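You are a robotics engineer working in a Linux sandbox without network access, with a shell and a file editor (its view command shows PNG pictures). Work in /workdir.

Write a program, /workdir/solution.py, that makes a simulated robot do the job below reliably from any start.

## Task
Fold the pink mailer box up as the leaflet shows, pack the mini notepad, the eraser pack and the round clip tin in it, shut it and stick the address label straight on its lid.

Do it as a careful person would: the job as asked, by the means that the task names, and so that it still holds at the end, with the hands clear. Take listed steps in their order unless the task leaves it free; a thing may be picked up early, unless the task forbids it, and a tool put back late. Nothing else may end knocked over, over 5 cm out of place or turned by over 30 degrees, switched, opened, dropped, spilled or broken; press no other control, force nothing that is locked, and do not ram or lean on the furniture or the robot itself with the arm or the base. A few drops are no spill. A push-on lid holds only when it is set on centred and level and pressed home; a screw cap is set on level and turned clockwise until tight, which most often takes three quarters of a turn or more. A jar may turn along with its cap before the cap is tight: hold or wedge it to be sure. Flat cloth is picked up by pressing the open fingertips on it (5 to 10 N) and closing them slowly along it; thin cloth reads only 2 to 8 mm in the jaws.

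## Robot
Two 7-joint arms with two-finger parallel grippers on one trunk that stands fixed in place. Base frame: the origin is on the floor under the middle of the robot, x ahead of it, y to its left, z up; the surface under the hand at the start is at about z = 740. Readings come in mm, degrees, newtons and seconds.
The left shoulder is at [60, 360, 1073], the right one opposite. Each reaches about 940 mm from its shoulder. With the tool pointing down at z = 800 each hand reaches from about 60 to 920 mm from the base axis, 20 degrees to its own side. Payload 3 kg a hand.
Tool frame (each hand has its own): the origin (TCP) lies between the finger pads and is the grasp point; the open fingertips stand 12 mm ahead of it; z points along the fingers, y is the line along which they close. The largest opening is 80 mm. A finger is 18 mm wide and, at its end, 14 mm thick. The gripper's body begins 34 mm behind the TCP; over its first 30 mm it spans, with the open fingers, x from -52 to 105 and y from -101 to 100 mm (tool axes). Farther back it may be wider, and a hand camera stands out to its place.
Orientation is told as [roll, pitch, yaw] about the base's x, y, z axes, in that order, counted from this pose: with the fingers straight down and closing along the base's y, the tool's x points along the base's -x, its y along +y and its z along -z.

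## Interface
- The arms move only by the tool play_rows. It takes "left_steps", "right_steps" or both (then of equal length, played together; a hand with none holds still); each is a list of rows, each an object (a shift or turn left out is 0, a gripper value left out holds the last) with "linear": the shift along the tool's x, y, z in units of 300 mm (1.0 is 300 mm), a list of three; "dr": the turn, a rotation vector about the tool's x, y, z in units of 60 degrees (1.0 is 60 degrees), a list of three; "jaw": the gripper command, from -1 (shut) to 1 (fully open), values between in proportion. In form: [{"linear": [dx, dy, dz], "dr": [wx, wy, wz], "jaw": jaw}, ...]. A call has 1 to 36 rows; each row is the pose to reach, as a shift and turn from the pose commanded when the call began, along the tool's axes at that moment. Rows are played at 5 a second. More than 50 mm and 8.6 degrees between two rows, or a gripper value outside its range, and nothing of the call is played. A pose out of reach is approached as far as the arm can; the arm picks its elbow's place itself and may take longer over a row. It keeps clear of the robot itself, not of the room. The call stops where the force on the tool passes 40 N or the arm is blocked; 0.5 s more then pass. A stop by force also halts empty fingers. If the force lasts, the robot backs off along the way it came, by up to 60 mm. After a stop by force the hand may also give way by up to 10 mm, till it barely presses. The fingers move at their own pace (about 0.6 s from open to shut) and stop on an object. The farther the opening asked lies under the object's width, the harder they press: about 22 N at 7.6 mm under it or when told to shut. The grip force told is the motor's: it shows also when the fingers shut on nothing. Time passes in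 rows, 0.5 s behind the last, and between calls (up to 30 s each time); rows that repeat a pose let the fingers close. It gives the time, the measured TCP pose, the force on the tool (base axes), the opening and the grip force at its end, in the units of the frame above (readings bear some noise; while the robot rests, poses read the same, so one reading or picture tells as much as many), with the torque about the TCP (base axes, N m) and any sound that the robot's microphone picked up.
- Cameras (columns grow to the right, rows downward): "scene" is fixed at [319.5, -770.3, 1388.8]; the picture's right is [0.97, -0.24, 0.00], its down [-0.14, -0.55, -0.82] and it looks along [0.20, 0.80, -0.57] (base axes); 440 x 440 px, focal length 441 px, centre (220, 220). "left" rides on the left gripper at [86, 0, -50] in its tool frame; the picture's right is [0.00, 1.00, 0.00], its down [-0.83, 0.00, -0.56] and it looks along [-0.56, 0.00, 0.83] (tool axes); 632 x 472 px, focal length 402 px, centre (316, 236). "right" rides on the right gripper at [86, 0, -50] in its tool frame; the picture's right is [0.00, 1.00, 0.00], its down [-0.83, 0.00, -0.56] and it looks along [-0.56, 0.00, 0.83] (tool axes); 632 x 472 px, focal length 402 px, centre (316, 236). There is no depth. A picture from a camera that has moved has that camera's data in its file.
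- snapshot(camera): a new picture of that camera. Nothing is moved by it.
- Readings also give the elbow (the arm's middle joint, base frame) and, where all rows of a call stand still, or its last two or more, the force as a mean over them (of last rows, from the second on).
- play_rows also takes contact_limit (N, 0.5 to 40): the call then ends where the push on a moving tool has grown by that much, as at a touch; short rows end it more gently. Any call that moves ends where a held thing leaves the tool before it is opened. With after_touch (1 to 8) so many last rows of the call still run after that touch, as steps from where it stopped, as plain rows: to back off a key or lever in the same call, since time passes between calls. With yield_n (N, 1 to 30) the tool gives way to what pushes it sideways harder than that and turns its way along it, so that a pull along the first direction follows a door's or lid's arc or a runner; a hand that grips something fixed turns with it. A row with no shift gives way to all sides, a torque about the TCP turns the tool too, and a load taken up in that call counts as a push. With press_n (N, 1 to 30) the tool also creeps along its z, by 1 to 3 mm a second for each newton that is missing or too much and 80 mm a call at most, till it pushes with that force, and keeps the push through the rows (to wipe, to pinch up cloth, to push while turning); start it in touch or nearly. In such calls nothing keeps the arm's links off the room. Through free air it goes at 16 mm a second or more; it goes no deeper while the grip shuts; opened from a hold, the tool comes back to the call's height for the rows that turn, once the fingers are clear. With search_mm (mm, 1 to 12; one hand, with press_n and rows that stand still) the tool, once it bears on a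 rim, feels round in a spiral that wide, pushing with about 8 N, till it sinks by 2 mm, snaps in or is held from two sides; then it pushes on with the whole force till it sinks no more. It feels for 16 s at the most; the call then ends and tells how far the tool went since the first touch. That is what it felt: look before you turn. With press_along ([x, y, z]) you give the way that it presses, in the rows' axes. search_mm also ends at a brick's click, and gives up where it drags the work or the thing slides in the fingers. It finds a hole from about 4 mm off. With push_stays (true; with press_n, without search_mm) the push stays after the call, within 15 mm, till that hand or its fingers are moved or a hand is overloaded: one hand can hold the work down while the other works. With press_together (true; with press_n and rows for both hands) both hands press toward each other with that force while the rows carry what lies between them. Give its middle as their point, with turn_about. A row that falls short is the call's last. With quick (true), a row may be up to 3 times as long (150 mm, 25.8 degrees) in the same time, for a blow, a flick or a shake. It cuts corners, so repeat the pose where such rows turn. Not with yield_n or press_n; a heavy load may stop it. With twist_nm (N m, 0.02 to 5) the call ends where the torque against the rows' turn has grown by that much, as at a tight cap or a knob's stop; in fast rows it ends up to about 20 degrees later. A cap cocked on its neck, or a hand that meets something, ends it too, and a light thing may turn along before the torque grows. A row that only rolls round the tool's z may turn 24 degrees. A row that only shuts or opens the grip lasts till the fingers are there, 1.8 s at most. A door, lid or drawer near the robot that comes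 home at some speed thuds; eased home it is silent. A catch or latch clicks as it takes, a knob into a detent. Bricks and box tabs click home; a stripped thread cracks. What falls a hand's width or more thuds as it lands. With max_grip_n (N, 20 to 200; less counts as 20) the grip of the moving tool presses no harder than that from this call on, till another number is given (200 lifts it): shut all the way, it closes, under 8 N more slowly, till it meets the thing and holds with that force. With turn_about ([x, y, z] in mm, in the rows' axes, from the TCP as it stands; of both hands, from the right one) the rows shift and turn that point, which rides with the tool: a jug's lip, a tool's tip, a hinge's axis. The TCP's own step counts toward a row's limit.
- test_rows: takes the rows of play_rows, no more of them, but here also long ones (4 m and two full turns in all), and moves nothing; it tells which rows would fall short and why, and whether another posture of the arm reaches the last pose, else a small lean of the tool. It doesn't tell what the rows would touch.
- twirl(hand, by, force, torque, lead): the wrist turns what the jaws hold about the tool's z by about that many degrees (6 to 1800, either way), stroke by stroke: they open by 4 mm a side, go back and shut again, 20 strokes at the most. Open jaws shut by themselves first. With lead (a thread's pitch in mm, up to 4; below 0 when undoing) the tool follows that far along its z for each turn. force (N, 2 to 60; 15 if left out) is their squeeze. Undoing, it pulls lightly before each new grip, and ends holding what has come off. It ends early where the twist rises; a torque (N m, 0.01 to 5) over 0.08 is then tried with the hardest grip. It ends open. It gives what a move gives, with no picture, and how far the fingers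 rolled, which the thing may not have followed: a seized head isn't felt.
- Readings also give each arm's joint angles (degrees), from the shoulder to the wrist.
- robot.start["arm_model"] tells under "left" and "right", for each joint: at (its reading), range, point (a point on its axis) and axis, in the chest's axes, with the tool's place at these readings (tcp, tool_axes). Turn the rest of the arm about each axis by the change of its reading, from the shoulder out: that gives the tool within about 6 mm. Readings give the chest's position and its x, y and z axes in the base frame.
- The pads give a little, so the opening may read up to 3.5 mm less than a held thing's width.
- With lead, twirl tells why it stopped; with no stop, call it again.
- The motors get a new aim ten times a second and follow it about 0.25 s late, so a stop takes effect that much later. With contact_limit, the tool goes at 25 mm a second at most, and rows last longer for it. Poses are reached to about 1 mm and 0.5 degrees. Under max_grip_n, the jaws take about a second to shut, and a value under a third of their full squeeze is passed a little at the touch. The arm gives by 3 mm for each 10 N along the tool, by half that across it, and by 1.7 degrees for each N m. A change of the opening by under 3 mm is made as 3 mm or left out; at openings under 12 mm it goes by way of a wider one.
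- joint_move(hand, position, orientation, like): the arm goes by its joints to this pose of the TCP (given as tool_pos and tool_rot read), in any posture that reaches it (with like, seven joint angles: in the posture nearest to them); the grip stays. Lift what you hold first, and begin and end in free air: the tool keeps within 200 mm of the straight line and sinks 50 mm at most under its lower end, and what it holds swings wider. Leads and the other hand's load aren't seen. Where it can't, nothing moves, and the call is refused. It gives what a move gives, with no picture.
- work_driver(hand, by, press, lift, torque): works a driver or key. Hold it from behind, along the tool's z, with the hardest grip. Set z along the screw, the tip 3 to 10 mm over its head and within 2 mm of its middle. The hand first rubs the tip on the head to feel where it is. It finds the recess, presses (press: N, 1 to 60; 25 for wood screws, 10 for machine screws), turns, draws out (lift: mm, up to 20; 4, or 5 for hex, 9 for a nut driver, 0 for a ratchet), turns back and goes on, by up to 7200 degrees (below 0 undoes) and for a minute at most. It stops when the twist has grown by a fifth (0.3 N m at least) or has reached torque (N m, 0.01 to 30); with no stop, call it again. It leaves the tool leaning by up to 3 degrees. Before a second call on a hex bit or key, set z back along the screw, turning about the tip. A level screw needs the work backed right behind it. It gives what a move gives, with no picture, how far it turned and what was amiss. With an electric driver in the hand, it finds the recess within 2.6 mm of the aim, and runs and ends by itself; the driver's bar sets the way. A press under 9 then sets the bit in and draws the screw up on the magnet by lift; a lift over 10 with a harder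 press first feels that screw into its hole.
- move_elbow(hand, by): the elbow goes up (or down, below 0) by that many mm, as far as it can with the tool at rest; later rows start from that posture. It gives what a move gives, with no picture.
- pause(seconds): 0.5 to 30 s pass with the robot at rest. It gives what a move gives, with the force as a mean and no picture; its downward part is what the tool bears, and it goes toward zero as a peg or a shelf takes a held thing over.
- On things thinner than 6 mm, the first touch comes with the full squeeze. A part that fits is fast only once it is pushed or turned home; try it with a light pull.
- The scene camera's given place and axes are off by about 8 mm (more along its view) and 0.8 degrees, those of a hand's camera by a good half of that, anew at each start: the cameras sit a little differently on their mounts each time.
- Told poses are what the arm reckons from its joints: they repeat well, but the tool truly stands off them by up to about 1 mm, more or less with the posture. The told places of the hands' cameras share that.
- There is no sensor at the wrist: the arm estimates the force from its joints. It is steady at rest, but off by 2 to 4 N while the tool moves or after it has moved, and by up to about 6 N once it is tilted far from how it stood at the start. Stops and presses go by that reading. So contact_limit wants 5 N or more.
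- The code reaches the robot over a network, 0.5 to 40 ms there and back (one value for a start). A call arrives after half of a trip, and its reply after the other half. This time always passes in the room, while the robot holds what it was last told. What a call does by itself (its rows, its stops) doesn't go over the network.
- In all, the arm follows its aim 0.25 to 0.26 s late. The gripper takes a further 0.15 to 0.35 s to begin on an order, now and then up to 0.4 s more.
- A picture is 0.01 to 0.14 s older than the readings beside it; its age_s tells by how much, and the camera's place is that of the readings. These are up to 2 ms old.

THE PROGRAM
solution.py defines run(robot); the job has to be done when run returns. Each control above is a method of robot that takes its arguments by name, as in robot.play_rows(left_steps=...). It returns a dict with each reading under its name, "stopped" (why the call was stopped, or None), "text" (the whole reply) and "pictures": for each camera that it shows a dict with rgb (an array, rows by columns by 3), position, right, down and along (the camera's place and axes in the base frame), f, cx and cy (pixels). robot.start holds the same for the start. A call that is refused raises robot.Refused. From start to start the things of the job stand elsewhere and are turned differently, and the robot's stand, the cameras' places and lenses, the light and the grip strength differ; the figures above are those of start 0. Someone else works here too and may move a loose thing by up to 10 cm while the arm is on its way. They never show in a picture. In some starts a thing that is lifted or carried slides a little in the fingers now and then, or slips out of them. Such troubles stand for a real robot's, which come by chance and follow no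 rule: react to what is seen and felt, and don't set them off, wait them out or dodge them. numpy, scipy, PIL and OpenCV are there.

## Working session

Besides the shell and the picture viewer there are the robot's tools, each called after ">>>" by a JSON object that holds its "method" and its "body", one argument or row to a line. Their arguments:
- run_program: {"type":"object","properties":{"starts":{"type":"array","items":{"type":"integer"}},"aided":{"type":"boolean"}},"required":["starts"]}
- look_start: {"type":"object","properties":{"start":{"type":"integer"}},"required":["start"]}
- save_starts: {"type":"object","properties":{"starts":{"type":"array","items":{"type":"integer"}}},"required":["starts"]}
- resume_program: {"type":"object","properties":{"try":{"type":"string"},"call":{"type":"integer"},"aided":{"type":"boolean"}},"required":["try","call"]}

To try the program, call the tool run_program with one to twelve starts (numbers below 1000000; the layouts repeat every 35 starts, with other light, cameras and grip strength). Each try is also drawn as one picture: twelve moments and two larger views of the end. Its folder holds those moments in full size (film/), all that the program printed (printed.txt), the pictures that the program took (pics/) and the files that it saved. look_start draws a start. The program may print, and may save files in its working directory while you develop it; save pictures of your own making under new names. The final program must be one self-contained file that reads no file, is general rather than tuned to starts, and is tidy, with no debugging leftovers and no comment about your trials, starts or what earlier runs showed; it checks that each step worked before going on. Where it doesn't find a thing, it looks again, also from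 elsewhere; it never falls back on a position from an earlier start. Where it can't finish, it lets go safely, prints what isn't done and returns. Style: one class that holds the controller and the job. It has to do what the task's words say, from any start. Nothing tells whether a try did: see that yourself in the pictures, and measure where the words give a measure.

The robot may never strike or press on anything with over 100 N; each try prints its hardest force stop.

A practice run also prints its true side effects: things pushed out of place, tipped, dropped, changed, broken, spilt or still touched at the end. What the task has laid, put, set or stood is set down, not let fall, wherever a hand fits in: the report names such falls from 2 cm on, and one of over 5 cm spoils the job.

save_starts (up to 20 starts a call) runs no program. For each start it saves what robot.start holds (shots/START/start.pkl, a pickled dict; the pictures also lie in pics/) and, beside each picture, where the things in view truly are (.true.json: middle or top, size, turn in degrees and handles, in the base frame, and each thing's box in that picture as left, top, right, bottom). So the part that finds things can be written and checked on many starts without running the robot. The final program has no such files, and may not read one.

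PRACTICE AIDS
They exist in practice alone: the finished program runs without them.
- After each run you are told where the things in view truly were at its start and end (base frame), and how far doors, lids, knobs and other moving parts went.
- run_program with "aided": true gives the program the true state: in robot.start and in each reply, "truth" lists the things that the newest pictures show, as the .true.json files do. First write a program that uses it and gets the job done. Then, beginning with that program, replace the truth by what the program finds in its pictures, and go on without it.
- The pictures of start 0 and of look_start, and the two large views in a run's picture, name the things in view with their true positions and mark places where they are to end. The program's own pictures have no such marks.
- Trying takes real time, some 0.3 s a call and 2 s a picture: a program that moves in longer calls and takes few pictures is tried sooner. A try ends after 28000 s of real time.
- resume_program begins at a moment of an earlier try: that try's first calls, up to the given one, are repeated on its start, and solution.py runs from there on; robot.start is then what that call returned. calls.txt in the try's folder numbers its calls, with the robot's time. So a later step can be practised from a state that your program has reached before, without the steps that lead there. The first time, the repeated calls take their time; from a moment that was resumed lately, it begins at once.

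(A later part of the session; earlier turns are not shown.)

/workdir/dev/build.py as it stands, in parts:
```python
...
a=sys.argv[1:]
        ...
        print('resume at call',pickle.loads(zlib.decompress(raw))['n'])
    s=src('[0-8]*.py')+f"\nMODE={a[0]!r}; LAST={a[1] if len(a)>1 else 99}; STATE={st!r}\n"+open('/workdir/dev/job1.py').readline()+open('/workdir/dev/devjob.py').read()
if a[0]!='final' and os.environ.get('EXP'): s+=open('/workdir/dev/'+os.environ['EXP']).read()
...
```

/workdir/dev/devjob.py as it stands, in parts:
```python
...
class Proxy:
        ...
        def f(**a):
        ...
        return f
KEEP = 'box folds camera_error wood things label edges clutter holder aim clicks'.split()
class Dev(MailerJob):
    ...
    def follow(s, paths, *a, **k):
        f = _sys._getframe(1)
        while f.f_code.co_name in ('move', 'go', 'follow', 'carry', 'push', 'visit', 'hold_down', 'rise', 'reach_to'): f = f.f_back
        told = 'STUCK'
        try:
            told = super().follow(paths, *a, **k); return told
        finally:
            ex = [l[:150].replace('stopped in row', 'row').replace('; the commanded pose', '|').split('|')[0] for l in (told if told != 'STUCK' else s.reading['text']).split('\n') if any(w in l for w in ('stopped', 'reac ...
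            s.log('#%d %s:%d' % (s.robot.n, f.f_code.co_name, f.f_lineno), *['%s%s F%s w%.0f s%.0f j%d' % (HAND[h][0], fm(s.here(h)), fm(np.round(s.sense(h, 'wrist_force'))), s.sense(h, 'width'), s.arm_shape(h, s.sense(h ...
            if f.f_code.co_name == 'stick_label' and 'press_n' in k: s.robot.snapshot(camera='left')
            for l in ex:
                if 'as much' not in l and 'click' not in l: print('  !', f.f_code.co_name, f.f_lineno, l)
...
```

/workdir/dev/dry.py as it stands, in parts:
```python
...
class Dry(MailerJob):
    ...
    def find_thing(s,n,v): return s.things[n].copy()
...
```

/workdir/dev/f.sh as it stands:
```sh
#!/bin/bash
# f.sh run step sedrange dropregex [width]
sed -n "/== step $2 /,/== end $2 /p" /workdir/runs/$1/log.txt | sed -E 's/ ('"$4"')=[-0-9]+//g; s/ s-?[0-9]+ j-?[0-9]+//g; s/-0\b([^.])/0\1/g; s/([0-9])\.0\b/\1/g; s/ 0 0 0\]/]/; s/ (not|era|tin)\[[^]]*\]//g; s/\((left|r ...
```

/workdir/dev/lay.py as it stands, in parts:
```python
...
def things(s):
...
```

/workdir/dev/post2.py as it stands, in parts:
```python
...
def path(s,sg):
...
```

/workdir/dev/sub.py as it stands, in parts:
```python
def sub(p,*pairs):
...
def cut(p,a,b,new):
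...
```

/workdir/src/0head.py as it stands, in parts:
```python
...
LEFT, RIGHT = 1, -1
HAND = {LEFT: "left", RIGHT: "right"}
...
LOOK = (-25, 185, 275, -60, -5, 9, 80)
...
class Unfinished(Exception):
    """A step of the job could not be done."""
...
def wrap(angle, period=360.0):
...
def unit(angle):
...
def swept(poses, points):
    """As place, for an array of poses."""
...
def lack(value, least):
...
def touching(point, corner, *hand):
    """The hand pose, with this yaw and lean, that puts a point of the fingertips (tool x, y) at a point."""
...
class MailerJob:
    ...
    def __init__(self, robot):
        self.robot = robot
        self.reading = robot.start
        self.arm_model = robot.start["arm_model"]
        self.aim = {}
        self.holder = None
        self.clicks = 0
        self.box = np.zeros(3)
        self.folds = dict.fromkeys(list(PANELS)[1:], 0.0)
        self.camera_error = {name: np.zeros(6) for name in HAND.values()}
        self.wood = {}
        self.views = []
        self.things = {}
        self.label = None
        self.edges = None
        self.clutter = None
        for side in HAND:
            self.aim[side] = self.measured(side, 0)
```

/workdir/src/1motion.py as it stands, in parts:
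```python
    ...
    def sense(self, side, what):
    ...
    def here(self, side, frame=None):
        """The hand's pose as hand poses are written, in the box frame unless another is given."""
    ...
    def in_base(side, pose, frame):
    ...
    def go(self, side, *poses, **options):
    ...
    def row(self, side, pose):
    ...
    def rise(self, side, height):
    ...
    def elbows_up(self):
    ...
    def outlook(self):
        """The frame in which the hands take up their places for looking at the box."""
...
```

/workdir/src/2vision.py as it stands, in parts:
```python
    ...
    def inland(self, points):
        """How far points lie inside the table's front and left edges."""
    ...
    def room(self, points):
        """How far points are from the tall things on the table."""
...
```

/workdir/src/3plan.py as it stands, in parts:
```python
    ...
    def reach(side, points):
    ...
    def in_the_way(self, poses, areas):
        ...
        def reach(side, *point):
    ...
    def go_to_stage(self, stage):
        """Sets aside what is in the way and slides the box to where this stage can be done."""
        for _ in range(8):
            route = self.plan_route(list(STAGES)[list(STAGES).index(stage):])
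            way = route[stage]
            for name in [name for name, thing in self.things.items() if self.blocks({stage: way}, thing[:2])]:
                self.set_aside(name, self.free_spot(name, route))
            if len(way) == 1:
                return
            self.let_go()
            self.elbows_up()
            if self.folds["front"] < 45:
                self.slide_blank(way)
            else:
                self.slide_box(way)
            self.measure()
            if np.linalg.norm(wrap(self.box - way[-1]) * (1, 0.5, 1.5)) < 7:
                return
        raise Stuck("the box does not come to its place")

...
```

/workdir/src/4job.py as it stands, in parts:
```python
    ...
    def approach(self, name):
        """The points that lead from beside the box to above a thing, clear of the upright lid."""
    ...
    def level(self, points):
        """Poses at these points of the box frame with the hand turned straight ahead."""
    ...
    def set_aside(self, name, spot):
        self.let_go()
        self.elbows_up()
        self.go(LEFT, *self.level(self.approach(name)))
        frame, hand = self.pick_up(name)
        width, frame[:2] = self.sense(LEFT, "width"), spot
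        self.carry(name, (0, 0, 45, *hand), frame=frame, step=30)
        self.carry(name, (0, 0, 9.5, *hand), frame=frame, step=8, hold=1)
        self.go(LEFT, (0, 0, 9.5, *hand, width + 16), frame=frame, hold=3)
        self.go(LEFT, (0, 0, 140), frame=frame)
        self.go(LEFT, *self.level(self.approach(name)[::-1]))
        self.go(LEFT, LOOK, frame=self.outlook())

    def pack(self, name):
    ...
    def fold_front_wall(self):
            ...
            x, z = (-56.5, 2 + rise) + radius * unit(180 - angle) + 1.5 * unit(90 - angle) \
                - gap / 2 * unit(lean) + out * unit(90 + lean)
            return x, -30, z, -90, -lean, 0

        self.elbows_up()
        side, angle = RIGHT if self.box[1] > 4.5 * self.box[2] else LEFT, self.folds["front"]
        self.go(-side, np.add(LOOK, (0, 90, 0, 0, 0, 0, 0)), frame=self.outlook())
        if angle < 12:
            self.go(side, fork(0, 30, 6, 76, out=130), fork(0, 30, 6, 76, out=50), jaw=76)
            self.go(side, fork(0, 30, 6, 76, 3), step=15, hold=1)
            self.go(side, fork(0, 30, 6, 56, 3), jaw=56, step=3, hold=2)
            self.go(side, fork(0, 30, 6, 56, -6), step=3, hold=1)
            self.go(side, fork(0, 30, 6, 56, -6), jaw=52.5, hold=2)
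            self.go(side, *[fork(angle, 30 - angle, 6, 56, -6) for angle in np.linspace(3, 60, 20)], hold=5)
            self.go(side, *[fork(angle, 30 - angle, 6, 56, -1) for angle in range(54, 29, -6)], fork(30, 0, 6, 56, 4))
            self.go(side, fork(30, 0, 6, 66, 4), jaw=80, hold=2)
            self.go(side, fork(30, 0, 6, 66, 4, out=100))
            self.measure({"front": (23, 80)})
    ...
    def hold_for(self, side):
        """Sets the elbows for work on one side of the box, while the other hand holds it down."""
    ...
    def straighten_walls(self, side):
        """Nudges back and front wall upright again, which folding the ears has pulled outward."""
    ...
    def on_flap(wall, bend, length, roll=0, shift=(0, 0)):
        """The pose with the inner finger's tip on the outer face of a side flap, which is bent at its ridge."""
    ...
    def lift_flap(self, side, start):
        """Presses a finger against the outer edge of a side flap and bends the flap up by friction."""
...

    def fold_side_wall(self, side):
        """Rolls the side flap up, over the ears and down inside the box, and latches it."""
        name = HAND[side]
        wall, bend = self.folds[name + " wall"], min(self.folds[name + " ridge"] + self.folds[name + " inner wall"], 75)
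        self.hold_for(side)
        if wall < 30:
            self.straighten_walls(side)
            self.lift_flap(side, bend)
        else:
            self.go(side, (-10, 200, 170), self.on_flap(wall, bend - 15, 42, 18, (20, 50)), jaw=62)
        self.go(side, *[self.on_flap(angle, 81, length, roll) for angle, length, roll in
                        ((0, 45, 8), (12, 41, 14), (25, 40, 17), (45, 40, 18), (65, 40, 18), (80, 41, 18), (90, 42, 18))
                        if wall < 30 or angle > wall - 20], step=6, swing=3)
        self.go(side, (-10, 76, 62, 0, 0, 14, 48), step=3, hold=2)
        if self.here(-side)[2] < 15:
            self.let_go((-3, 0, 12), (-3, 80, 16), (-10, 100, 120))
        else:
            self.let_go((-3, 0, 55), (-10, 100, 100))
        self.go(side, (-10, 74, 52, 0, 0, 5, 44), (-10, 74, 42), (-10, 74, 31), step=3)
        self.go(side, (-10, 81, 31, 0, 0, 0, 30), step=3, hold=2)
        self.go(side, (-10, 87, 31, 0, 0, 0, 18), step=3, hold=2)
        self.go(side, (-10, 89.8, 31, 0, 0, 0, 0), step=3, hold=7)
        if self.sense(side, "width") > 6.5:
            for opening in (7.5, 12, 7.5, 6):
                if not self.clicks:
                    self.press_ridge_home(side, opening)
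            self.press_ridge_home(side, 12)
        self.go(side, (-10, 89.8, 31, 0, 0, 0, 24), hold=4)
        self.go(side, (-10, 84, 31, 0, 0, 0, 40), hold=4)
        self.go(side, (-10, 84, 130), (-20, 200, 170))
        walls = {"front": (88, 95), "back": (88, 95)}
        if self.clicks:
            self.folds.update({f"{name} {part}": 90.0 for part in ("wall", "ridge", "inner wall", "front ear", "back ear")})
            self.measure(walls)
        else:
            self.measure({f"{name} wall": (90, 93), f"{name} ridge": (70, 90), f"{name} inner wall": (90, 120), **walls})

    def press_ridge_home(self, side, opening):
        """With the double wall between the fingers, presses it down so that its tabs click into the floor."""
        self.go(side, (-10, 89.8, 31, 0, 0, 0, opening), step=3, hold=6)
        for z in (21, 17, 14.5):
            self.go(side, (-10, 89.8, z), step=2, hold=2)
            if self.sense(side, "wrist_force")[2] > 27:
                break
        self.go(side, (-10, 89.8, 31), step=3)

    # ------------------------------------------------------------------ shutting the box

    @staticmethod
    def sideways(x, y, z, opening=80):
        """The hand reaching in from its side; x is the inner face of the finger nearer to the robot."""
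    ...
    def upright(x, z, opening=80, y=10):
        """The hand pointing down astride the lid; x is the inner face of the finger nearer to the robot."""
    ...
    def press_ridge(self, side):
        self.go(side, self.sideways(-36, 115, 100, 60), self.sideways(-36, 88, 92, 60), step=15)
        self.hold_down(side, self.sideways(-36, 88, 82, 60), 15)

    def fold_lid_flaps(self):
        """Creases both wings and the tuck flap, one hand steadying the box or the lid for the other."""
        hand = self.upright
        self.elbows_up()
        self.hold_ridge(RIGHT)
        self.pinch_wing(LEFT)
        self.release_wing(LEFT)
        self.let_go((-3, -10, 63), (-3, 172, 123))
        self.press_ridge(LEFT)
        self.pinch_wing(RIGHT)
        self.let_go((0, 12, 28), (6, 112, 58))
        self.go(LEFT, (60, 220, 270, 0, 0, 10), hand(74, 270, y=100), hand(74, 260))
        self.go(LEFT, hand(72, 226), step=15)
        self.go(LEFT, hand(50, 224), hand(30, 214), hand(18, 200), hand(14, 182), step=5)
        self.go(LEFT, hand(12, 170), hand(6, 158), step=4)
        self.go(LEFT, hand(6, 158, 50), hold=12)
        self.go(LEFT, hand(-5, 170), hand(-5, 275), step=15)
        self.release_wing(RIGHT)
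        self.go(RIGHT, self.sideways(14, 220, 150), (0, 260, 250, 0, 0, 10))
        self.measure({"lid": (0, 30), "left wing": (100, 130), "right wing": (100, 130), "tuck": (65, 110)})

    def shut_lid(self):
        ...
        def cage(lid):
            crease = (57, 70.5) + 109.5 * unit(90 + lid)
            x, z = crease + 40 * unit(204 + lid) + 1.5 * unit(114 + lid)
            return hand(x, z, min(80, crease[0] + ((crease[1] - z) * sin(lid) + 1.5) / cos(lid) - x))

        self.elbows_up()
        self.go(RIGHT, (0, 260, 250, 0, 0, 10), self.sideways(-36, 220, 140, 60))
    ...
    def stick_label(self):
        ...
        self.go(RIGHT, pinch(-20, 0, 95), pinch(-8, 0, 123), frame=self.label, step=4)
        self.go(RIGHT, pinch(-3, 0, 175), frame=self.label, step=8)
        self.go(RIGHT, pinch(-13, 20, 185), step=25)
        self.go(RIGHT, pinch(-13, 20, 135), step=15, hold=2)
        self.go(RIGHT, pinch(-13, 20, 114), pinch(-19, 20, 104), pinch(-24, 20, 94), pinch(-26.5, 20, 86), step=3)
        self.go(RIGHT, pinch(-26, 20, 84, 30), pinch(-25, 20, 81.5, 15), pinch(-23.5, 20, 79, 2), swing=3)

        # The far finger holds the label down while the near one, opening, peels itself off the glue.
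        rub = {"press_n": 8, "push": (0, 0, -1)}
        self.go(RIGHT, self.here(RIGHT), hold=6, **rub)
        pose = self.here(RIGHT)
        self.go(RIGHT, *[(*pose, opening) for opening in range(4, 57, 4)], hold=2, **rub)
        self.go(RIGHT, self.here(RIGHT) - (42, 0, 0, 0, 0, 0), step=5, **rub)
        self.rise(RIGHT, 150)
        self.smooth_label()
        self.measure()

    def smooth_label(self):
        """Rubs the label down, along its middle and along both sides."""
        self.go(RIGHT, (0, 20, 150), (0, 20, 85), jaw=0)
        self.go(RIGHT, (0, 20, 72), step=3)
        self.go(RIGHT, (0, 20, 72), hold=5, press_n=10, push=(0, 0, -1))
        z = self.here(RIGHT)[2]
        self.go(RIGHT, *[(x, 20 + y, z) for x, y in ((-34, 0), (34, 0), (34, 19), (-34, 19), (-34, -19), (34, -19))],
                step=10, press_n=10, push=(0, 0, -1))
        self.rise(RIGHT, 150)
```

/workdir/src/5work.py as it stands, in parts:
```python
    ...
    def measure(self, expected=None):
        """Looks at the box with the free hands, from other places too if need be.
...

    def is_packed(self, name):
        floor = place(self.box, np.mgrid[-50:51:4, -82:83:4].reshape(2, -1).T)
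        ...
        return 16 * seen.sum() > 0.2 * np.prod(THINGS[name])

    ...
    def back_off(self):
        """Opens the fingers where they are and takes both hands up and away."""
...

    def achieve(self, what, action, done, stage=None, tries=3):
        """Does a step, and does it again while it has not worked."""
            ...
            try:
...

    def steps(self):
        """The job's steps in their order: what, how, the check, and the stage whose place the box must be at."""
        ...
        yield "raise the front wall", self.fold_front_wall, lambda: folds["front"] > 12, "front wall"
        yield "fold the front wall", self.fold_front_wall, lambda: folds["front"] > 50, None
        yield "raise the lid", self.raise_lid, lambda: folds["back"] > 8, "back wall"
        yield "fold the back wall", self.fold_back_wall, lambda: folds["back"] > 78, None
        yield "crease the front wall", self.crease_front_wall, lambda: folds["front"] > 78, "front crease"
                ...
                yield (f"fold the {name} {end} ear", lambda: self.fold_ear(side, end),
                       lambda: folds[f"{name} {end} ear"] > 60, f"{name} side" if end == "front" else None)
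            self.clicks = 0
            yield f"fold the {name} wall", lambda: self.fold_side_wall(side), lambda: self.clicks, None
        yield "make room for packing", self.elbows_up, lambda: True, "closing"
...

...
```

```bash
cd /workdir && sed -n '1,/def go_to_stage/p' src/3plan.py; grep -h "route" runs/079_start5/log.txt runs/079_start24/log.txt | cut -c1-200 | uniq | head -4;  dev/f.sh 079_start24 1 p 'xx' 130 | grep fold_front | head -3
```

```text
    # ------------------------------------------------------------------ finding room on the table

    def crowding(self, poses, areas, gap):
        """By how much the tall things on the table come nearer than gap to areas of the box frame."""
        points = np.concatenate([along_outline(rectangle(*area), 40.0)[0] for area in areas]
                                + [rectangle(*area) for area in areas])
        return lack(self.room(swept(poses, points)).min(-1), gap)

    @staticmethod
    def reach(side, points):
        return np.linalg.norm(points - SHOULDER * (1, side), axis=-1)

    def in_the_way(self, poses, areas):
        return sum(distance_to(areas, within(poses, thing[:2])) < 50 for thing in self.things.values())

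    def stage_cost(self, stage, poses):
        """How badly each of these poses of the box suits a stage of the work."""
        needs = STAGES[stage]
        x, y, heading = poses[..., 0], poses[..., 1], wrap(poses[..., 2])

        def reach(side, *point):
            return self.reach(side, swept(poses, [point]))[..., 0]

        cost = 0.15 * np.hypot(x - 500, y) + abs(heading)
        cost += 30 * self.crowding(poses, needs["card"] + needs["hands"], 12)
        cost += 10 * lack(self.inland(swept(poses, needs["rests"])).min(-1), 15)
        cost += 60 * self.in_the_way(poses, needs["card"] + needs["fingers"])
        if stage == "front wall":
            overhang = -self.inland(swept(poses, [(-125.7, 0)]))[..., 0]
            cost += 20 * lack(6, abs(overhang - 38)) + 20 * lack(15, abs(wrap(heading - self.edges[0][0])))
            return cost + 5 * lack(abs(y - 4.5 * heading) + 0.45 * (x - 400), 55) + 3 * lack(580, x)
        if stage == "back wall":
            cost += 10 * lack(795, reach(RIGHT, 324, -10))
        if stage == "front crease":
            cost += 5 * lack(x, 490)
        if stage == "closing":
            cost += 10 * lack(distance_to(needs["card"], within(poses, place(self.label, (-125, 0)))), 130)
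            cost += 10 * lack(595, x)
        for side, name in HAND.items():
            cost += 3 * lack(reach(side, -100, 130 * side), 345 if stage == "back wall" else 385)
            if stage == name + " side":
                cost += 5 * lack(x - 2.7 * side * heading, 535)
                cost += 20 * (lack(810, reach(side, 175, 50 * side)) + lack(785, reach(side, 215, 195 * side)))
        return cost + 10 * lack(15, abs(heading))

    def corner_cost(self, poses, corner):
        """How awkward it is to have the left hand in this corner of the blank and the right one opposite."""
        left, right = np.moveaxis(swept(poses, [corner, np.negative(corner)]), -2, 0)
        cost = lack((left - right)[..., 1], 105)
        for side, point in ((LEFT, left), (RIGHT, right)):
            cost += lack(815, self.reach(side, point)) + lack(self.reach(side, point), 250) + lack(self.room(point), 55)
        return cost

    def travel_cost(self, stage, poses):
        """What a millimetre of the way to a stage costs at each of these poses."""
        card = STAGES[stage]["card"]
        cost = self.crowding(poses, card, 15) + 2 * self.in_the_way(poses, card)
        cost += lack(self.inland(swept(poses, [(40, 0)]))[..., 0], 50)
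        if stage == "front wall":
            cost += np.min([self.corner_cost(poses, (x, y)) for x in (-70, 70) for y in (-155, 155)], 0)
        return 0.15 * (1 + cost)

    def plan_route(self, stages):
        """For each of these stages the poses along which the box is slid to its place for that stage."""
        axes = [value + step * np.arange(min((low - value) // step, 0), max((high - value) // step, 0) + 1)
                for value, low, high, step in ((self.box[0], 370, 720, 10), (self.box[1], -220, 200, 12))]
        axes.append(self.box[2] + (np.arange(0, 360, 5) if abs(self.box[2]) > 50 else np.arange(-50, 51, 5)))
        poses = np.stack(np.meshgrid(*axes, indexing="ij"), -1)
        numbers = np.arange(poses[..., 0].size).reshape(poses.shape[:3])
        poses = poses.reshape(-1, 3)
        starts = np.tile(numbers.ravel(), 13)
        ends = np.concatenate([np.roll(numbers, np.subtract(shift, 1), (0, 1, 2)).ravel()
                               for shift in list(np.ndindex(3, 3, 3))[:13]])
        gaps = poses[ends] - poses[starts]
        lengths = np.linalg.norm(np.c_[gaps[:, :2], 3 * wrap(gaps[:, 2])], axis=1)
        starts, ends, lengths = starts[lengths < 25], ends[lengths < 25], lengths[lengths < 25]

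        source = len(poses)
        total = np.where(np.linalg.norm(poses - self.box, axis=1) < 1e-6, 1.0, 1e9)
        trace = []
        for stage in stages:
            travel = self.travel_cost(stage, poses)
            graph = sparse.csr_matrix((np.r_[lengths * (travel[starts] + travel[ends]) / 2, total],
                                       (np.r_[starts, np.full(source, source)], np.r_[ends, np.arange(source)])),
                                      shape=(source + 1, source + 1))
            moved, before = dijkstra(graph, directed=False, indices=source, return_predecessors=True)
            trace.append((before, moved[:-1] + 70 < total))
            total = np.minimum(total, moved[:-1] + 70) + self.stage_cost(stage, poses)
        route, way = {}, [total.argmin()]
        for stage, (before, moves) in zip(stages[::-1], trace[::-1]):
            way = way[:1]
            while moves[way[-1]] and before[way[0]] != source:
                way.insert(0, before[way[0]])
            route[stage] = poses[way]
            route[stage][:, 2] = np.unwrap(wrap(poses[way, 2]), period=360)
        return route

    def blocks(self, route, points):
        """Whether things at these points would be in the way on a route."""
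        return np.any([(distance_to(STAGES[stage]["card"], within(way, points[..., None, :])).min(-1) < 50)
                       | (distance_to(STAGES[stage]["fingers"] or FLAT, within(way[-1], points)) < 50)
                       for stage, way in route.items()], 0)

    def free_spot(self, name, route):
        """A place near a thing where it is out of the way and can be picked up again."""
        spots = np.mgrid[300:860:10, -100:500:10].reshape(2, -1).T.astype(float)
        cost = 0.1 * np.linalg.norm(spots - self.things[name][:2], axis=1) + lack(spots[:, 1], 200)
        cost += 10 * (lack(self.inland(spots), 50) + lack(self.room(spots), 120) + lack(750, self.reach(LEFT, spots)))
        for other, thing in self.things.items():
            cost += 10 * lack(np.linalg.norm(spots - thing[:2], axis=1), 110) * (other != name)
        for shift in rectangle(-12, 12, -12, 12):
            cost += sum(100.0 * self.blocks({stage: way}, spots + shift) for stage, way in route.items())
        return spots[cost.argmin()]

    def go_to_stage(self, stage):
43 route f[475 -89 1.9]32 b[475 -89 1.9]1 f[505 19.1 11.9]12 r[505 19.1 11.9]1 l[545 -101 1.9]14 c[545 -101 1.9]1
86 route f[475 -89 1.8]32 b[475 -89 1.8]1 f[505 19.3 11.8]12 r[505 19.3 11.8]1 l[545 -101 1.8]14 c[545 -101 1.8]1
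118 route f[475 -89 1.9]32 b[475 -89 1.9]1 f[505 19.3 11.9]12 r[505 19.3 11.9]1 l[555 -89 1.9]14 c[555 -89 1.9]1
19 route f[382 -24 10.3]25 b[402 -11.8 0.3]3 f[572 -36 10.3]18 r[572 -36 10.3]1 l[552 -24 0.3]3 c[552 -24 0.3]1
fold_front_wall:992 r[45 285 276 -60 -5.1 9.2] F[-1 2 -1] w80 box[379 -30 8]
fold_front_wall:994 l[-122 -29 28 -90 -30 0] F[-2 2 2] w76 box[379 -30 8]
fold_front_wall:995 l[-109 -29 6.5 -90 -30 0] F[-2 2 1] w76 box[379 -30 8] left hand out of reach, approached as far as the arm ca
```

```bash
cd /workdir && dev/f.sh 079_start5 1 p 'xx' 150 | sed -n 3,16p | cut -c1-135; python dev/lay.py | awk '{for(i=1;i<=NF;i++) if($i ~ /^edge/) printf "%s ", substr($i,5)}'; cat dev/e1.py | head -5 | cut -c1-150
```

```text
slide_blank:843 l[-70 -162 140 -180 0.3 0] F[0 1 0] w0 r[72 -162 140] F[2 0 0] w0 box[676 -78 157]
1.00 [675 -77 157] | true box[676 -78 157] | err [-1.1 0.8 0]
slide_blank:846 l[-71 -162 140 -180 0.3 0] F[0 0 -1] w0 r[71 -162 115] F[2 0 0] w0 box[676 -78 157] left hand out of reach, approached 
back_off:1433 l[-71 -162 140 -180 0.3 0] F[1 0 -1] w20 box[676 -78 157]
back_off:1434 l[-69 -162 174 -180 0.4 0] F[3 2 -1] w20 box[676 -78 157] left hand out of reach, approached as far as the arm can: row 2
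back_off:1433 r[71 -162 115] F[1 0 -1] w20 box[676 -78 157]
back_off:1434 r[73 -163 275] F[1 0 -1] w20 box[676 -78 157]
measure:1409 l[156 -162 275 -217 8 -6.3] F[1 0 -3] w80 r[9.6 -179 274 97 1 -10.1] F[1 -1 -1] w80 box[676 -78 157]
1.00 [675 -77 157] | true box[676 -78 157] | err [-0.6 1.3 0]
f[475 -89 1.8]32 b[475 -89 1.8]1 f[505 19.3 11.8]12 r[505 19.3 11.8]1 l[545 -101 1.8]14 c[545 -101 1.8]1
set_swivel:347 l[155 -161 275 -217 8.1 -6.3] F[0 -1 -2] w80 box[676 -78 157]
set_swivel:373 l[155 -160 275 -217 8.2 -6.4] F[0 0 -2] w80 box[676 -78 157]
slide_blank:843 l[-71 -162 140 -180 0.4 0] F[1 0 1] w0 r[72 -163 141 0 0 -0.3] F[1 1 0] w0 box[676 -78 157]
0.99 [675 -78 157] | true box[676 -78 157] | err [-0.7 0.5 0]
337 450 307 360 313 393 383 377 393 397 393 337 353 337 397 290 400 313 350 427 357 367 387 383 283  390 380 383 327 403 443 470 437 337 def work(s):
    for h in HAND: s.aim[h]=s.measured(h,0)
    s.box=b0=np.array([512.,-71,96]); holds={LEFT:(72.5,152.2,1.6,-90,0,0,0),RIGHT:(-72.5,152.2,1.6,90,0,0,0)}
    s.follow({h:[s.in_base(h,p,b0)] for h,p in holds.items()})
    way=np.linspace(b0,(392,0,-14),41)
```

```bash
cd /workdir && cat > dev/e2.py <<'EOF'
def work(s):
    s.box=np.array([450.,0,0]); s.go(LEFT,LOOK); s.go(RIGHT,np.add(LOOK,(0,90,0,0,0,0,0)),hold=2)
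    def fork(angle, lean, radius, gap, rise=0.0, out=0.0):
        x, z = (-56.5, 2 + rise) + radius * unit(180 - angle) + 1.5 * unit(90 - angle) - gap / 2 * unit(lean) + out * unit(90 + lean)
        return x, -30, z, -90, -lean, 0
    P=[fork(0,30,6,76,out=130),fork(0,30,6,76,out=50),fork(0,30,6,76,3),fork(0,30,6,56,-6),fork(30,0,6,56,-6),fork(60,-30,6,56,-6),fork(30,0,6,66,4,100),
       fork(23,35,27,30,out=130),fork(23,35,27,30),fork(55,35,27,3),fork(90,0,27,3),fork(122,-32,27,3),fork(85,5,27,3,out=100)]
    for t in(-14,0,14):
      for x in(365,380,395,410,430):
        o=[]
        for y in range(-180,21,25):
            r=s.robot.test_rows(left_steps=[s.row(LEFT,s.in_base(LEFT,p,np.array([x,y,t],float))) for p in P])
            m=re.findall(r"row (\d+): ([^;]*); short by ([\d.]+) mm and ([\d.]+)",r['text'])
            m=max(m,key=lambda a:float(a[2])+float(a[3]),default=None)
            o.append('%7s'%('.' if not m else '%s%s%.0f'%(m[0],'B' if 'body' in m[1] else 'J' if 'joint' in m[1] else 'x',float(m[2])+float(m[3]))))
            if m and t==0 and x==365 and y in(-180,20): print(r['text'][:300])
        print('%3d %d'%(t,x),*o)
Dev.work=work
EOF
EXP=e2.py python dev/build.py vision
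```

```text
(no output)
```

>>> {"method": "run_program", "body": {
  "starts": [24]
}}

```text
start 24: the program ran to its end; ended at 11 s after 137 calls; force stops 0; side effects: none; picture: runs/080_start24/film.png
truly, at the start (base frame, mm): pink mailer box middle [543.0, -48.0, 741.0], turned 40.0 degrees; mini notepad middle [353.0, 287.0, 748.0], turned -81.0 degrees; pink mailer box inside top [540.0, -45.0, 743.0], turned 40.0 degrees; eraser pack middle [637.0, 267.0, 748.0], turned -80.0 degrees; round clip tin middle [475.0, 289.0, 748.0], turned -154.0 degrees; address label middle [389.0, -393.0, 815.0], turned -50.0 degrees; pink mailer box left front ear middle [513.0, -191.0, 741.0], turned to -0.0 degrees (shut 90.0, open 0.0); pink mailer box left outer wall middle [445.0, -131.0, 741.0], turned to -0.0 degrees (shut 90.0, open 0.0); pink mailer box left wall top middle [417.0, -156.0, 741.0], turned to 0.0 degrees (shut 90.0, open 0.0); pink mailer box front wall middle [602.0, -117.0, 741.0], turned to 0.0 degrees (shut 90.0, open 0.0); pink mailer box left inner wall middle [388.0, -180.0, 741.0], turned to 0.0 degrees (shut 90.0, open 0.0); pink mailer box left back ear middle [397.0, -55.0, 741.0], turned to 0.0 degrees (shut 90.0, open 0.0); label feeder middle [422.0, -365.0, 777.0], turned -50.0 degrees; pink mailer box back wall middle [484.0, 21.0, 741.0], turned to -0.0 degrees (shut 90.0, open 0.0); pink mailer box right lid wing middle [508.0, 159.0, 741.0], turned to 0.0 degrees (shut 90.0, open 0.0); pink mailer box tuck flap middle [371.0, 155.0, 741.0], turned to -0.0 degrees (shut 90.0, open 0.0)
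truly, at the end (base frame, mm): pink mailer box middle [543.0, -48.0, 741.0], turned 40.0 degrees; mini notepad middle [353.0, 287.0, 748.0], turned -81.0 degrees; pink mailer box inside top [540.0, -45.0, 743.0], turned 40.0 degrees; eraser pack middle [637.0, 267.0, 748.0], turned -80.0 degrees; round clip tin middle [475.0, 289.0, 748.0], turned -154.0 degrees; address label middle [389.0, -393.0, 815.0], turned -50.0 degrees; label feeder middle [422.0, -365.0, 777.0], turned -50.0 degrees; pink mailer box tuck flap middle [371.0, 155.0, 741.0], turned to -0.0 degrees (shut 90.0, open 0.0); pink mailer box right lid wing middle [508.0, 159.0, 741.0], turned to 0.0 degrees (shut 90.0, open 0.0); pink mailer box lid middle [426.0, 89.0, 741.0], turned to -0.0 degrees (shut 90.0, open 0.0); pink mailer box left inner wall middle [388.0, -180.0, 741.0], turned to 0.0 degrees (shut 90.0, open 0.0); pink mailer box left wall top middle [417.0, -156.0, 741.0], turned to 0.0 degrees (shut 90.0, open 0.0); pink mailer box left front ear middle [513.0, -191.0, 741.0], turned to -0.0 degrees (shut 90.0, open 0.0); pink mailer box left outer wall middle [445.0, -131.0, 741.0], turned to -0.0 degrees (shut 90.0, open 0.0); pink mailer box right back ear middle [573.0, 95.0, 741.0], turned to 0.0 degrees (shut 90.0, open 0.0); pink mailer box back wall middle [484.0, 21.0, 741.0], turned to -0.0 degrees (shut 90.0, open 0.0)
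truly, parts that move: pink mailer box left front ear turns from 90 (shut) to 0 (open) degrees: -0 at the start, -0 to -0 on the way, -0 at the end; pink mailer box left outer wall turns from 90 (shut) to 0 (open) degrees: -0 at the start, -0 to -0 on the way, -0 at the end; pink mailer box left wall top turns from 90 (shut) to 0 (open) degrees: 0 at the start, 0 to 0 on the way, 0 at the end; pink mailer box front wall turns from 90 (shut) to 0 (open) degrees: 0 at the start, 0 to 0 on the way, 0 at the end; pink mailer box left inner wall turns from 90 (shut) to 0 (open) degrees: 0 at the start, 0 to 0 on the way, 0 at the end; pink mailer box left back ear turns from 90 (shut) to 0 (open) degrees: 0 at the start, 0 to 0 on the way, 0 at the end; pink mailer box back wall turns from 90 (shut) to 0 (open) degrees: -0 at the start, -0 to -0 on the way, -0 at the end; pink mailer box right lid wing turns from 90 (shut) to 0 (open) degrees: 0 at the start, 0 to 0 on the way, 0 at the end
-14 365    3B27    3B27    3B27    3B27    3B27    3B27    3B26    3B27    3B27
-14 380    3B25    3B25    3B25    3B25    3B25    3B25    3B25    3B25    3B25
-14 395    6x28       .       .       .       .       .       .       .       .
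-14 410    6x29       .       .       .       .       .       .       .       .
-14 430    7x84       .       .       .       .       .       .       .       .
left hand would fall short: row 1, 3, 4, 5, 6, 7, 8, 9, 12, 13 (row 1: the arm would meet the other arm; short by 17.0 mm and 1.0 degrees; another posture of the arm reaches the last pose)
left hand would fall short: row 3, 4, 5, 9 (row 3: the arm would meet the robot's body; short by 26.0 mm and 0.0 degrees; another posture of the arm reaches the last pose)
  0 365    1x18    3B27    3B27    3B27    3B27    3B27    3B27    3B27    3B26
  0 380     1x7    3B24    3B24    3B24    3B24    3B24    3B23    3B24    3B24
  0 395    6x32    7x61       .       .       .       .       .       .       .
  0 410    6x37    7x53       .       .       .       .       .       .       .
  0 430    6x47    7x38       .       .       .       .       .       .       .
 14 365    1x53    1x38    1x20    3B25    3B25    3B25    3B25    3B25    3B25
 14 380    1x38    1x25     1x8    8x10       .       .       .       .       .
 14 395    1x25    1x10    8x13       .       .       .       .       .       .
 14 410    1x10    7x54    7x22       .       .       .       .       .       .
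 14 430     5x5    7x53    7x16       .       .       .       .       .       .
end t=6 step 0
```

```bash
cd /workdir && cat > /tmp/p.py <<'EOF'
import sys; sys.path.insert(0,'/workdir/dev')
from sub import *
sub('src/3plan.py','''            overhang = -self.inland(swept(poses, [(-125.7, 0)]))[..., 0]
            cost += 20 * lack(6, abs(overhang - 38)) + 20 * lack(15, abs(wrap(heading - self.edges[0][0])))
            return cost + 5 * lack(abs(y - 4.5 * heading) + 0.45 * (x - 400), 55) + 3 * lack(580, x)
''','''            overhang = -self.inland(swept(poses, [(-125.7, -30), (-125.7, 30)]))
            cost += (2 * abs(overhang - 38) + 20 * lack(12, abs(overhang - 38))).max(-1)
            cost += 20 * lack(15, abs(wrap(heading - self.edges[0][0]))) + 30 * lack(x, 390) + 3 * lack(580, x)
            return cost + 5 * (lack(abs(y - 4.5 * heading) + 0.45 * (x - 400), 45) + lack(120, abs(y - 3.5 * heading)))
''','''        cost += 60 * self.in_the_way(poses, needs["card"] + needs["fingers"])
''','''        cost += 60 * self.in_the_way(poses, needs["card"] + needs["fingers"])
        for pose in self.awkward.get(stage, []):
            cost += 20 * lack(np.linalg.norm(wrap(poses - pose) * (2, 1, 3), axis=-1), 35)
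''','''            cost += lack(815, self.reach(side, point)) + lack(self.reach(side, point), 250) + lack(self.room(point), 55)
''','''            reach = self.reach(side, point)
            cost += 2 * lack(782, reach) + lack(reach, 250) + lack(self.room(point), 55)
''','''        for _ in range(8):
            route''','''        for _ in range(8):
            self.track_things()
            route''')
sub('src/0head.py','''        self.clutter = None
''','''        self.clutter = None
        self.stage = None
        self.awkward = {}
''')
sub('src/4job.py','''fork(0, 30, 6, 76, out=130), fork(0, 30, 6, 76, out=50), jaw=76)
            self.go(side, fork(0, 30, 6, 76, 3), step=15, hold=1)''','''fork(0, 30, 6, 70, out=130), fork(0, 30, 6, 70, out=50), jaw=70)
            self.go(side, fork(0, 30, 6, 70, 3), step=15, hold=1)''')
cut('src/4job.py','    def fold_side_wall','        self.go(side, (-10, 76, 62','''    def fold_side_wall(self, side):
        """Rolls the side flap up, over the ears and down inside the box, and latches it."""
        name = HAND[side]
        wall, bend = self.folds[name + " wall"], self.folds[name + " ridge"] + self.folds[name + " inner wall"]
        self.hold_for(side)
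        if wall < 30:
            self.straighten_walls(side)
            self.lift_flap(side, min(bend, 75))
            poses = [self.on_flap(angle, 81, length, roll) for angle, length, roll in
                     ((0, 45, 8), (12, 41, 14), (25, 40, 17), (45, 40, 18), (65, 40, 18), (80, 41, 18), (90, 42, 18))]
        else:
            angles = np.linspace(wall - 15, 88, 6)
            if bend < 95:
                poses = [self.on_flap(angle, min(bend, 81), 42, 18) for angle in angles]
            else:
                poses = [touching((-10, *((95, 1.5) + 62 * unit(angle))), (0, 31), 0, 0, 28) for angle in angles]
            self.go(side, (-10, 200, 170), poses[0] + (0, 10, 50, 0, 0, 0), jaw=62)
        self.go(side, *poses, step=6, swing=3)
''')
cut('src/4job.py','        if self.sense(side, "width") > 6.5:','        self.go(side, (-10, 89.8, 31, 0, 0, 0, 24)','''        for opening in (9.7, 9.0, 10.4, 9.7) if self.sense(side, "width") > 6.5 else ():
            self.press_ridge_home(side, opening)
            if self.clicks:
                break
''')
cut('src/4job.py','    def press_ridge_home','    # ----','''    def press_ridge_home(self, side, opening):
        """Presses the double wall down, and closes the fingers on it so that its tabs slide into their slots."""
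        self.go(side, (-10, 89.8, 31, 0, 0, 0, 14), hold=5)
        self.go(side, (-10, 89.8, 21), step=2, hold=2)
        self.go(side, (-10, 89.8, 21, 0, 0, 0, opening), hold=6)
        if not self.clicks:
            self.go(side, (-10, 89.8, 21, 0, 0, 0, 5), hold=6)
        for z in (19, 17, 15):
            if self.sense(side, "wrist_force")[2] < 27:
                self.go(side, (-10, 89.8, z), step=2, hold=2)
        self.go(side, (-10, 89.8, 31), step=3)

''')
sub('src/4job.py','self.sideways(-36, 88, 82, 60), 15)','self.sideways(-36, 88, 82, 60), 22)',
'''lid) - x))

        self.elbows_up()''','''lid) - x))

        self.elbows_up()''','''        hand = self.upright

        def cage(lid):''','''        def hand(x, z, opening=80, y=-30):
            return self.upright(x, z, opening, y)

        def cage(lid):''','''        self.go(RIGHT, self.here(RIGHT) - (42, 0, 0, 0, 0, 0), step=5, **rub)
        self.rise(RIGHT, 150)
        self.smooth_label()
''','''        self.rise(RIGHT, 150)
        self.measure()
        self.pat_label()
''','''        rub = {"press_n": 8, "push": (0, 0, -1)}
        self.go(RIGHT, self.here(RIGHT), hold=6, **rub)''','''        self.go(RIGHT, self.here(RIGHT), hold=6, press_n=8, push=(0, 0, -1))''','hold=2, **rub)','hold=2, press_n=8, push=(0, 0, -1))')
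cut('src/4job.py','    def smooth_label',None,'''    def pat_label(self):
        """Presses the label down all over, from its middle outward."""
        self.go(RIGHT, (0, 20, 150), (0, 20, 85), jaw=4)
        for opening in (4, 34):
            self.go(RIGHT, (0, 20, 78, 0, 0, 0, opening), hold=3)
            for x in (0, 16, 32, -16, -32):
                self.go(RIGHT, (x, 20, 78), *[(x, 20, 64.5 + 0.035 * x)] * 4, (x, 20, 78), step=7)
        self.rise(RIGHT, 150)
''')
cut('src/5work.py','    def achieve','    def steps','''    def achieve(self, what, action, done, stage=None):
        """Does a step, and does it again while it has not worked."""
        for _ in range(4):
            try:
                if stage and stage != self.stage:
                    self.go_to_stage(stage)
                    self.stage = stage
                action()
            except (Stuck, self.robot.Refused) as trouble:
                print(f"{what}: {trouble}")
                self.back_off()
                self.measure()
                if "reach" in str(trouble):
                    self.awkward.setdefault(stage, []).append(self.box)
                    self.stage = None
            if done():
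                return
        raise Unfinished(what)

''')
sub('src/5work.py','> 50, None','> 50, "front wall"','folds["back"] > 78, None','folds["back"] > 78, "back wall"',
 'f"{name} side" if end == "front" else None','f"{name} side"','lambda: self.clicks, None','lambda: self.clicks, f"{name} side"',
'''    def is_packed(self, name):''','''    def track_things(self):
        """Notes where the latest pictures show the loose things, as someone may have moved them."""
        for name, pose in self.things.items():
            found = self.find_thing(name, self.views)
            if found is not None and 10 < np.linalg.norm((found - pose)[:2]) < 130:
                self.things[name] = found

    def is_packed(self, name):''')
sub('src/4job.py','''        self.go(LEFT, *self.level(self.approach(name)[::-1]))
        self.go(LEFT, LOOK, frame=self.outlook())
''','''        self.go(LEFT, *self.level(self.approach(name)[::-1]))
        self.measure()
''')
sub('dev/devjob.py',"holder aim clicks'","holder aim clicks stage awkward'","if f.f_code.co_name == 'stick_label' and 'press_n' in k: s.robot.snapshot(camera='left')\n            ","")
EOF
python /tmp/p.py && python dev/build.py vision && cat dev/dry.py | cut -c1-200
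```

```text
from vis import *
import t4,arm,time,sys,inspect
LO,HI=np.array(arm.AM['right']['range']).T; GAP=160
def gap(q):
    C=[]
    for h in q:
        p,R,P,A=arm.fk(h,q[h]); C.append(np.concatenate([np.linspace(a,b,7) for a,b in zip([P[1],P[3],P[5],P[6]-110*R[:,2]],[P[3],P[5],P[6]-110*R[:,2],P[6]+30*R[:,2]])]))
    return np.linalg.norm(C[0][:,None]-C[1],axis=2).min()
class Fake:
    class Refused(Exception): pass
    def __init__(s):
        s.start=dict(FakeRobot.start); s.r=dict(s.start); s.t=0; s.psi={'left':0,'right':0}; s.worst={}; s.said=[]
        s.q={h:np.array(s.r[h+'_joint angles']) for h in s.psi}
    def play_rows(s,**k):
        for h in('left','right'):
            if h+'_steps' not in k: continue
            R=Rotation.from_euler('xyz',s.r[h+'_tool_rot'],degrees=True).as_matrix()@FINGERS_DOWN; p=np.array(s.r[h+'_tool_pos']); a=np.zeros(3); b=Rotation.identity()
            assert len(k[h+'_steps'])<=36
            for row in k[h+'_steps']:
                d=np.array(row['linear'])*300; r=Rotation.from_rotvec(np.array(row['dr'])*60,degrees=True)
                assert np.linalg.norm(d-a)<=50 and (r*b.inv()).magnitude()<np.radians(8.6); a,b=d,r
                if 'jaw' in row: s.r[h+'_width']=max((row['jaw']+1)*40,50 if s.who() in('pick_up',) else 3)
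                if KIN: s.q[h],e,_=arm.ik(h,p+R@d,R@r.as_matrix(),s.q[h],it=5); s.note(h,min(e,99),p+R@d,R@r.as_matrix())
            s.r[h+'_tool_pos']=p+R@d; s.r[h+'_tool_rot']=Rotation.from_matrix(R@r.as_matrix()@FINGERS_DOWN).as_euler('xyz',degrees=True)
            s.q[h]=arm.ik(h,p+R@d,R@r.as_matrix(),s.q[h])[0]; s.r[h+'_joint angles']=s.q[h]
            n=len(k[h+'_steps'])
        if KIN:
            d=gap(s.q); key=s.who()+'.gap'
            if d<s.worst.get(key,(GAP,))[0]: s.worst[key]=(d,0)
        s.t+=n/5+.5
        return dict(s.r,text='click as much as was asked',stopped=None)
    def note(s,h,e,p,R):
        if e>8 and s.who() not in s.said and len(s.said)<3: s.said.append(s.who()); print('\n   !',s.who(),h,(p+12*R[:,2]-(0,0,740)).round(),np.round(attitude(R,0)),s.q[h].round(),end='')
        m=np.minimum(s.q[h]-LO,HI-s.q[h]); w=(-e,m.argmin()+1); key=s.who()+'.'+h[0]
        if w<s.worst.get(key,(-2,)): s.worst[key]=w
    def who(s):
        f=sys._getframe(2)
        while f.f_code.co_name in ('move','go','follow','carry','push','visit','hold_down','rise','reach_to','who','note','play_rows','touch_table'): f=f.f_back
        return f.f_code.co_name
    def joint_move(s,hand,like,**k):
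        s.q[hand]=np.array(like); s.psi[hand]=arm.swivel(hand,arm.fk(hand,like)[2]); s.r[hand+'_joint angles']=like; s.t+=2; s.swings=getattr(s,'swings',0)+1; return dict(s.r)
class Dry(MailerJob):
    def snap(s,side): return None
    def fit(s,v,l=None): pass
    def find_thing(s,n,v): return s.things[n].copy()
    def find_label(s,v,height=75): return s.label
    def survey(s): pass
    def set_aside(s,n,spot): print(' park',n[:3],spot,end=''); super().set_aside(n,spot)
    def slide(s,h,w): print(' %s%s'%('cage' if len(h)>1 else '>',w[-1].round().astype(int)),end=''); super().slide(h,w)
KIN=1
rep=lambda f:' '.join('%s:%.0f/%d'%(k.replace('fold_','').replace('_wall',''),*v[:2]) for k,v in f.worst.items())
for st in map(int,sys.argv[1:]):
    j0,V,sh=t4.setup(st); f=Fake(); j=Dry(f)
    for k in 'box things label edges clutter'.split(): setattr(j,k,getattr(j0,k))
    print(st,j.box,end=''); j.work(); print('\n  t=%.0f'%f.t,rep(f)[:200],flush=True)
```

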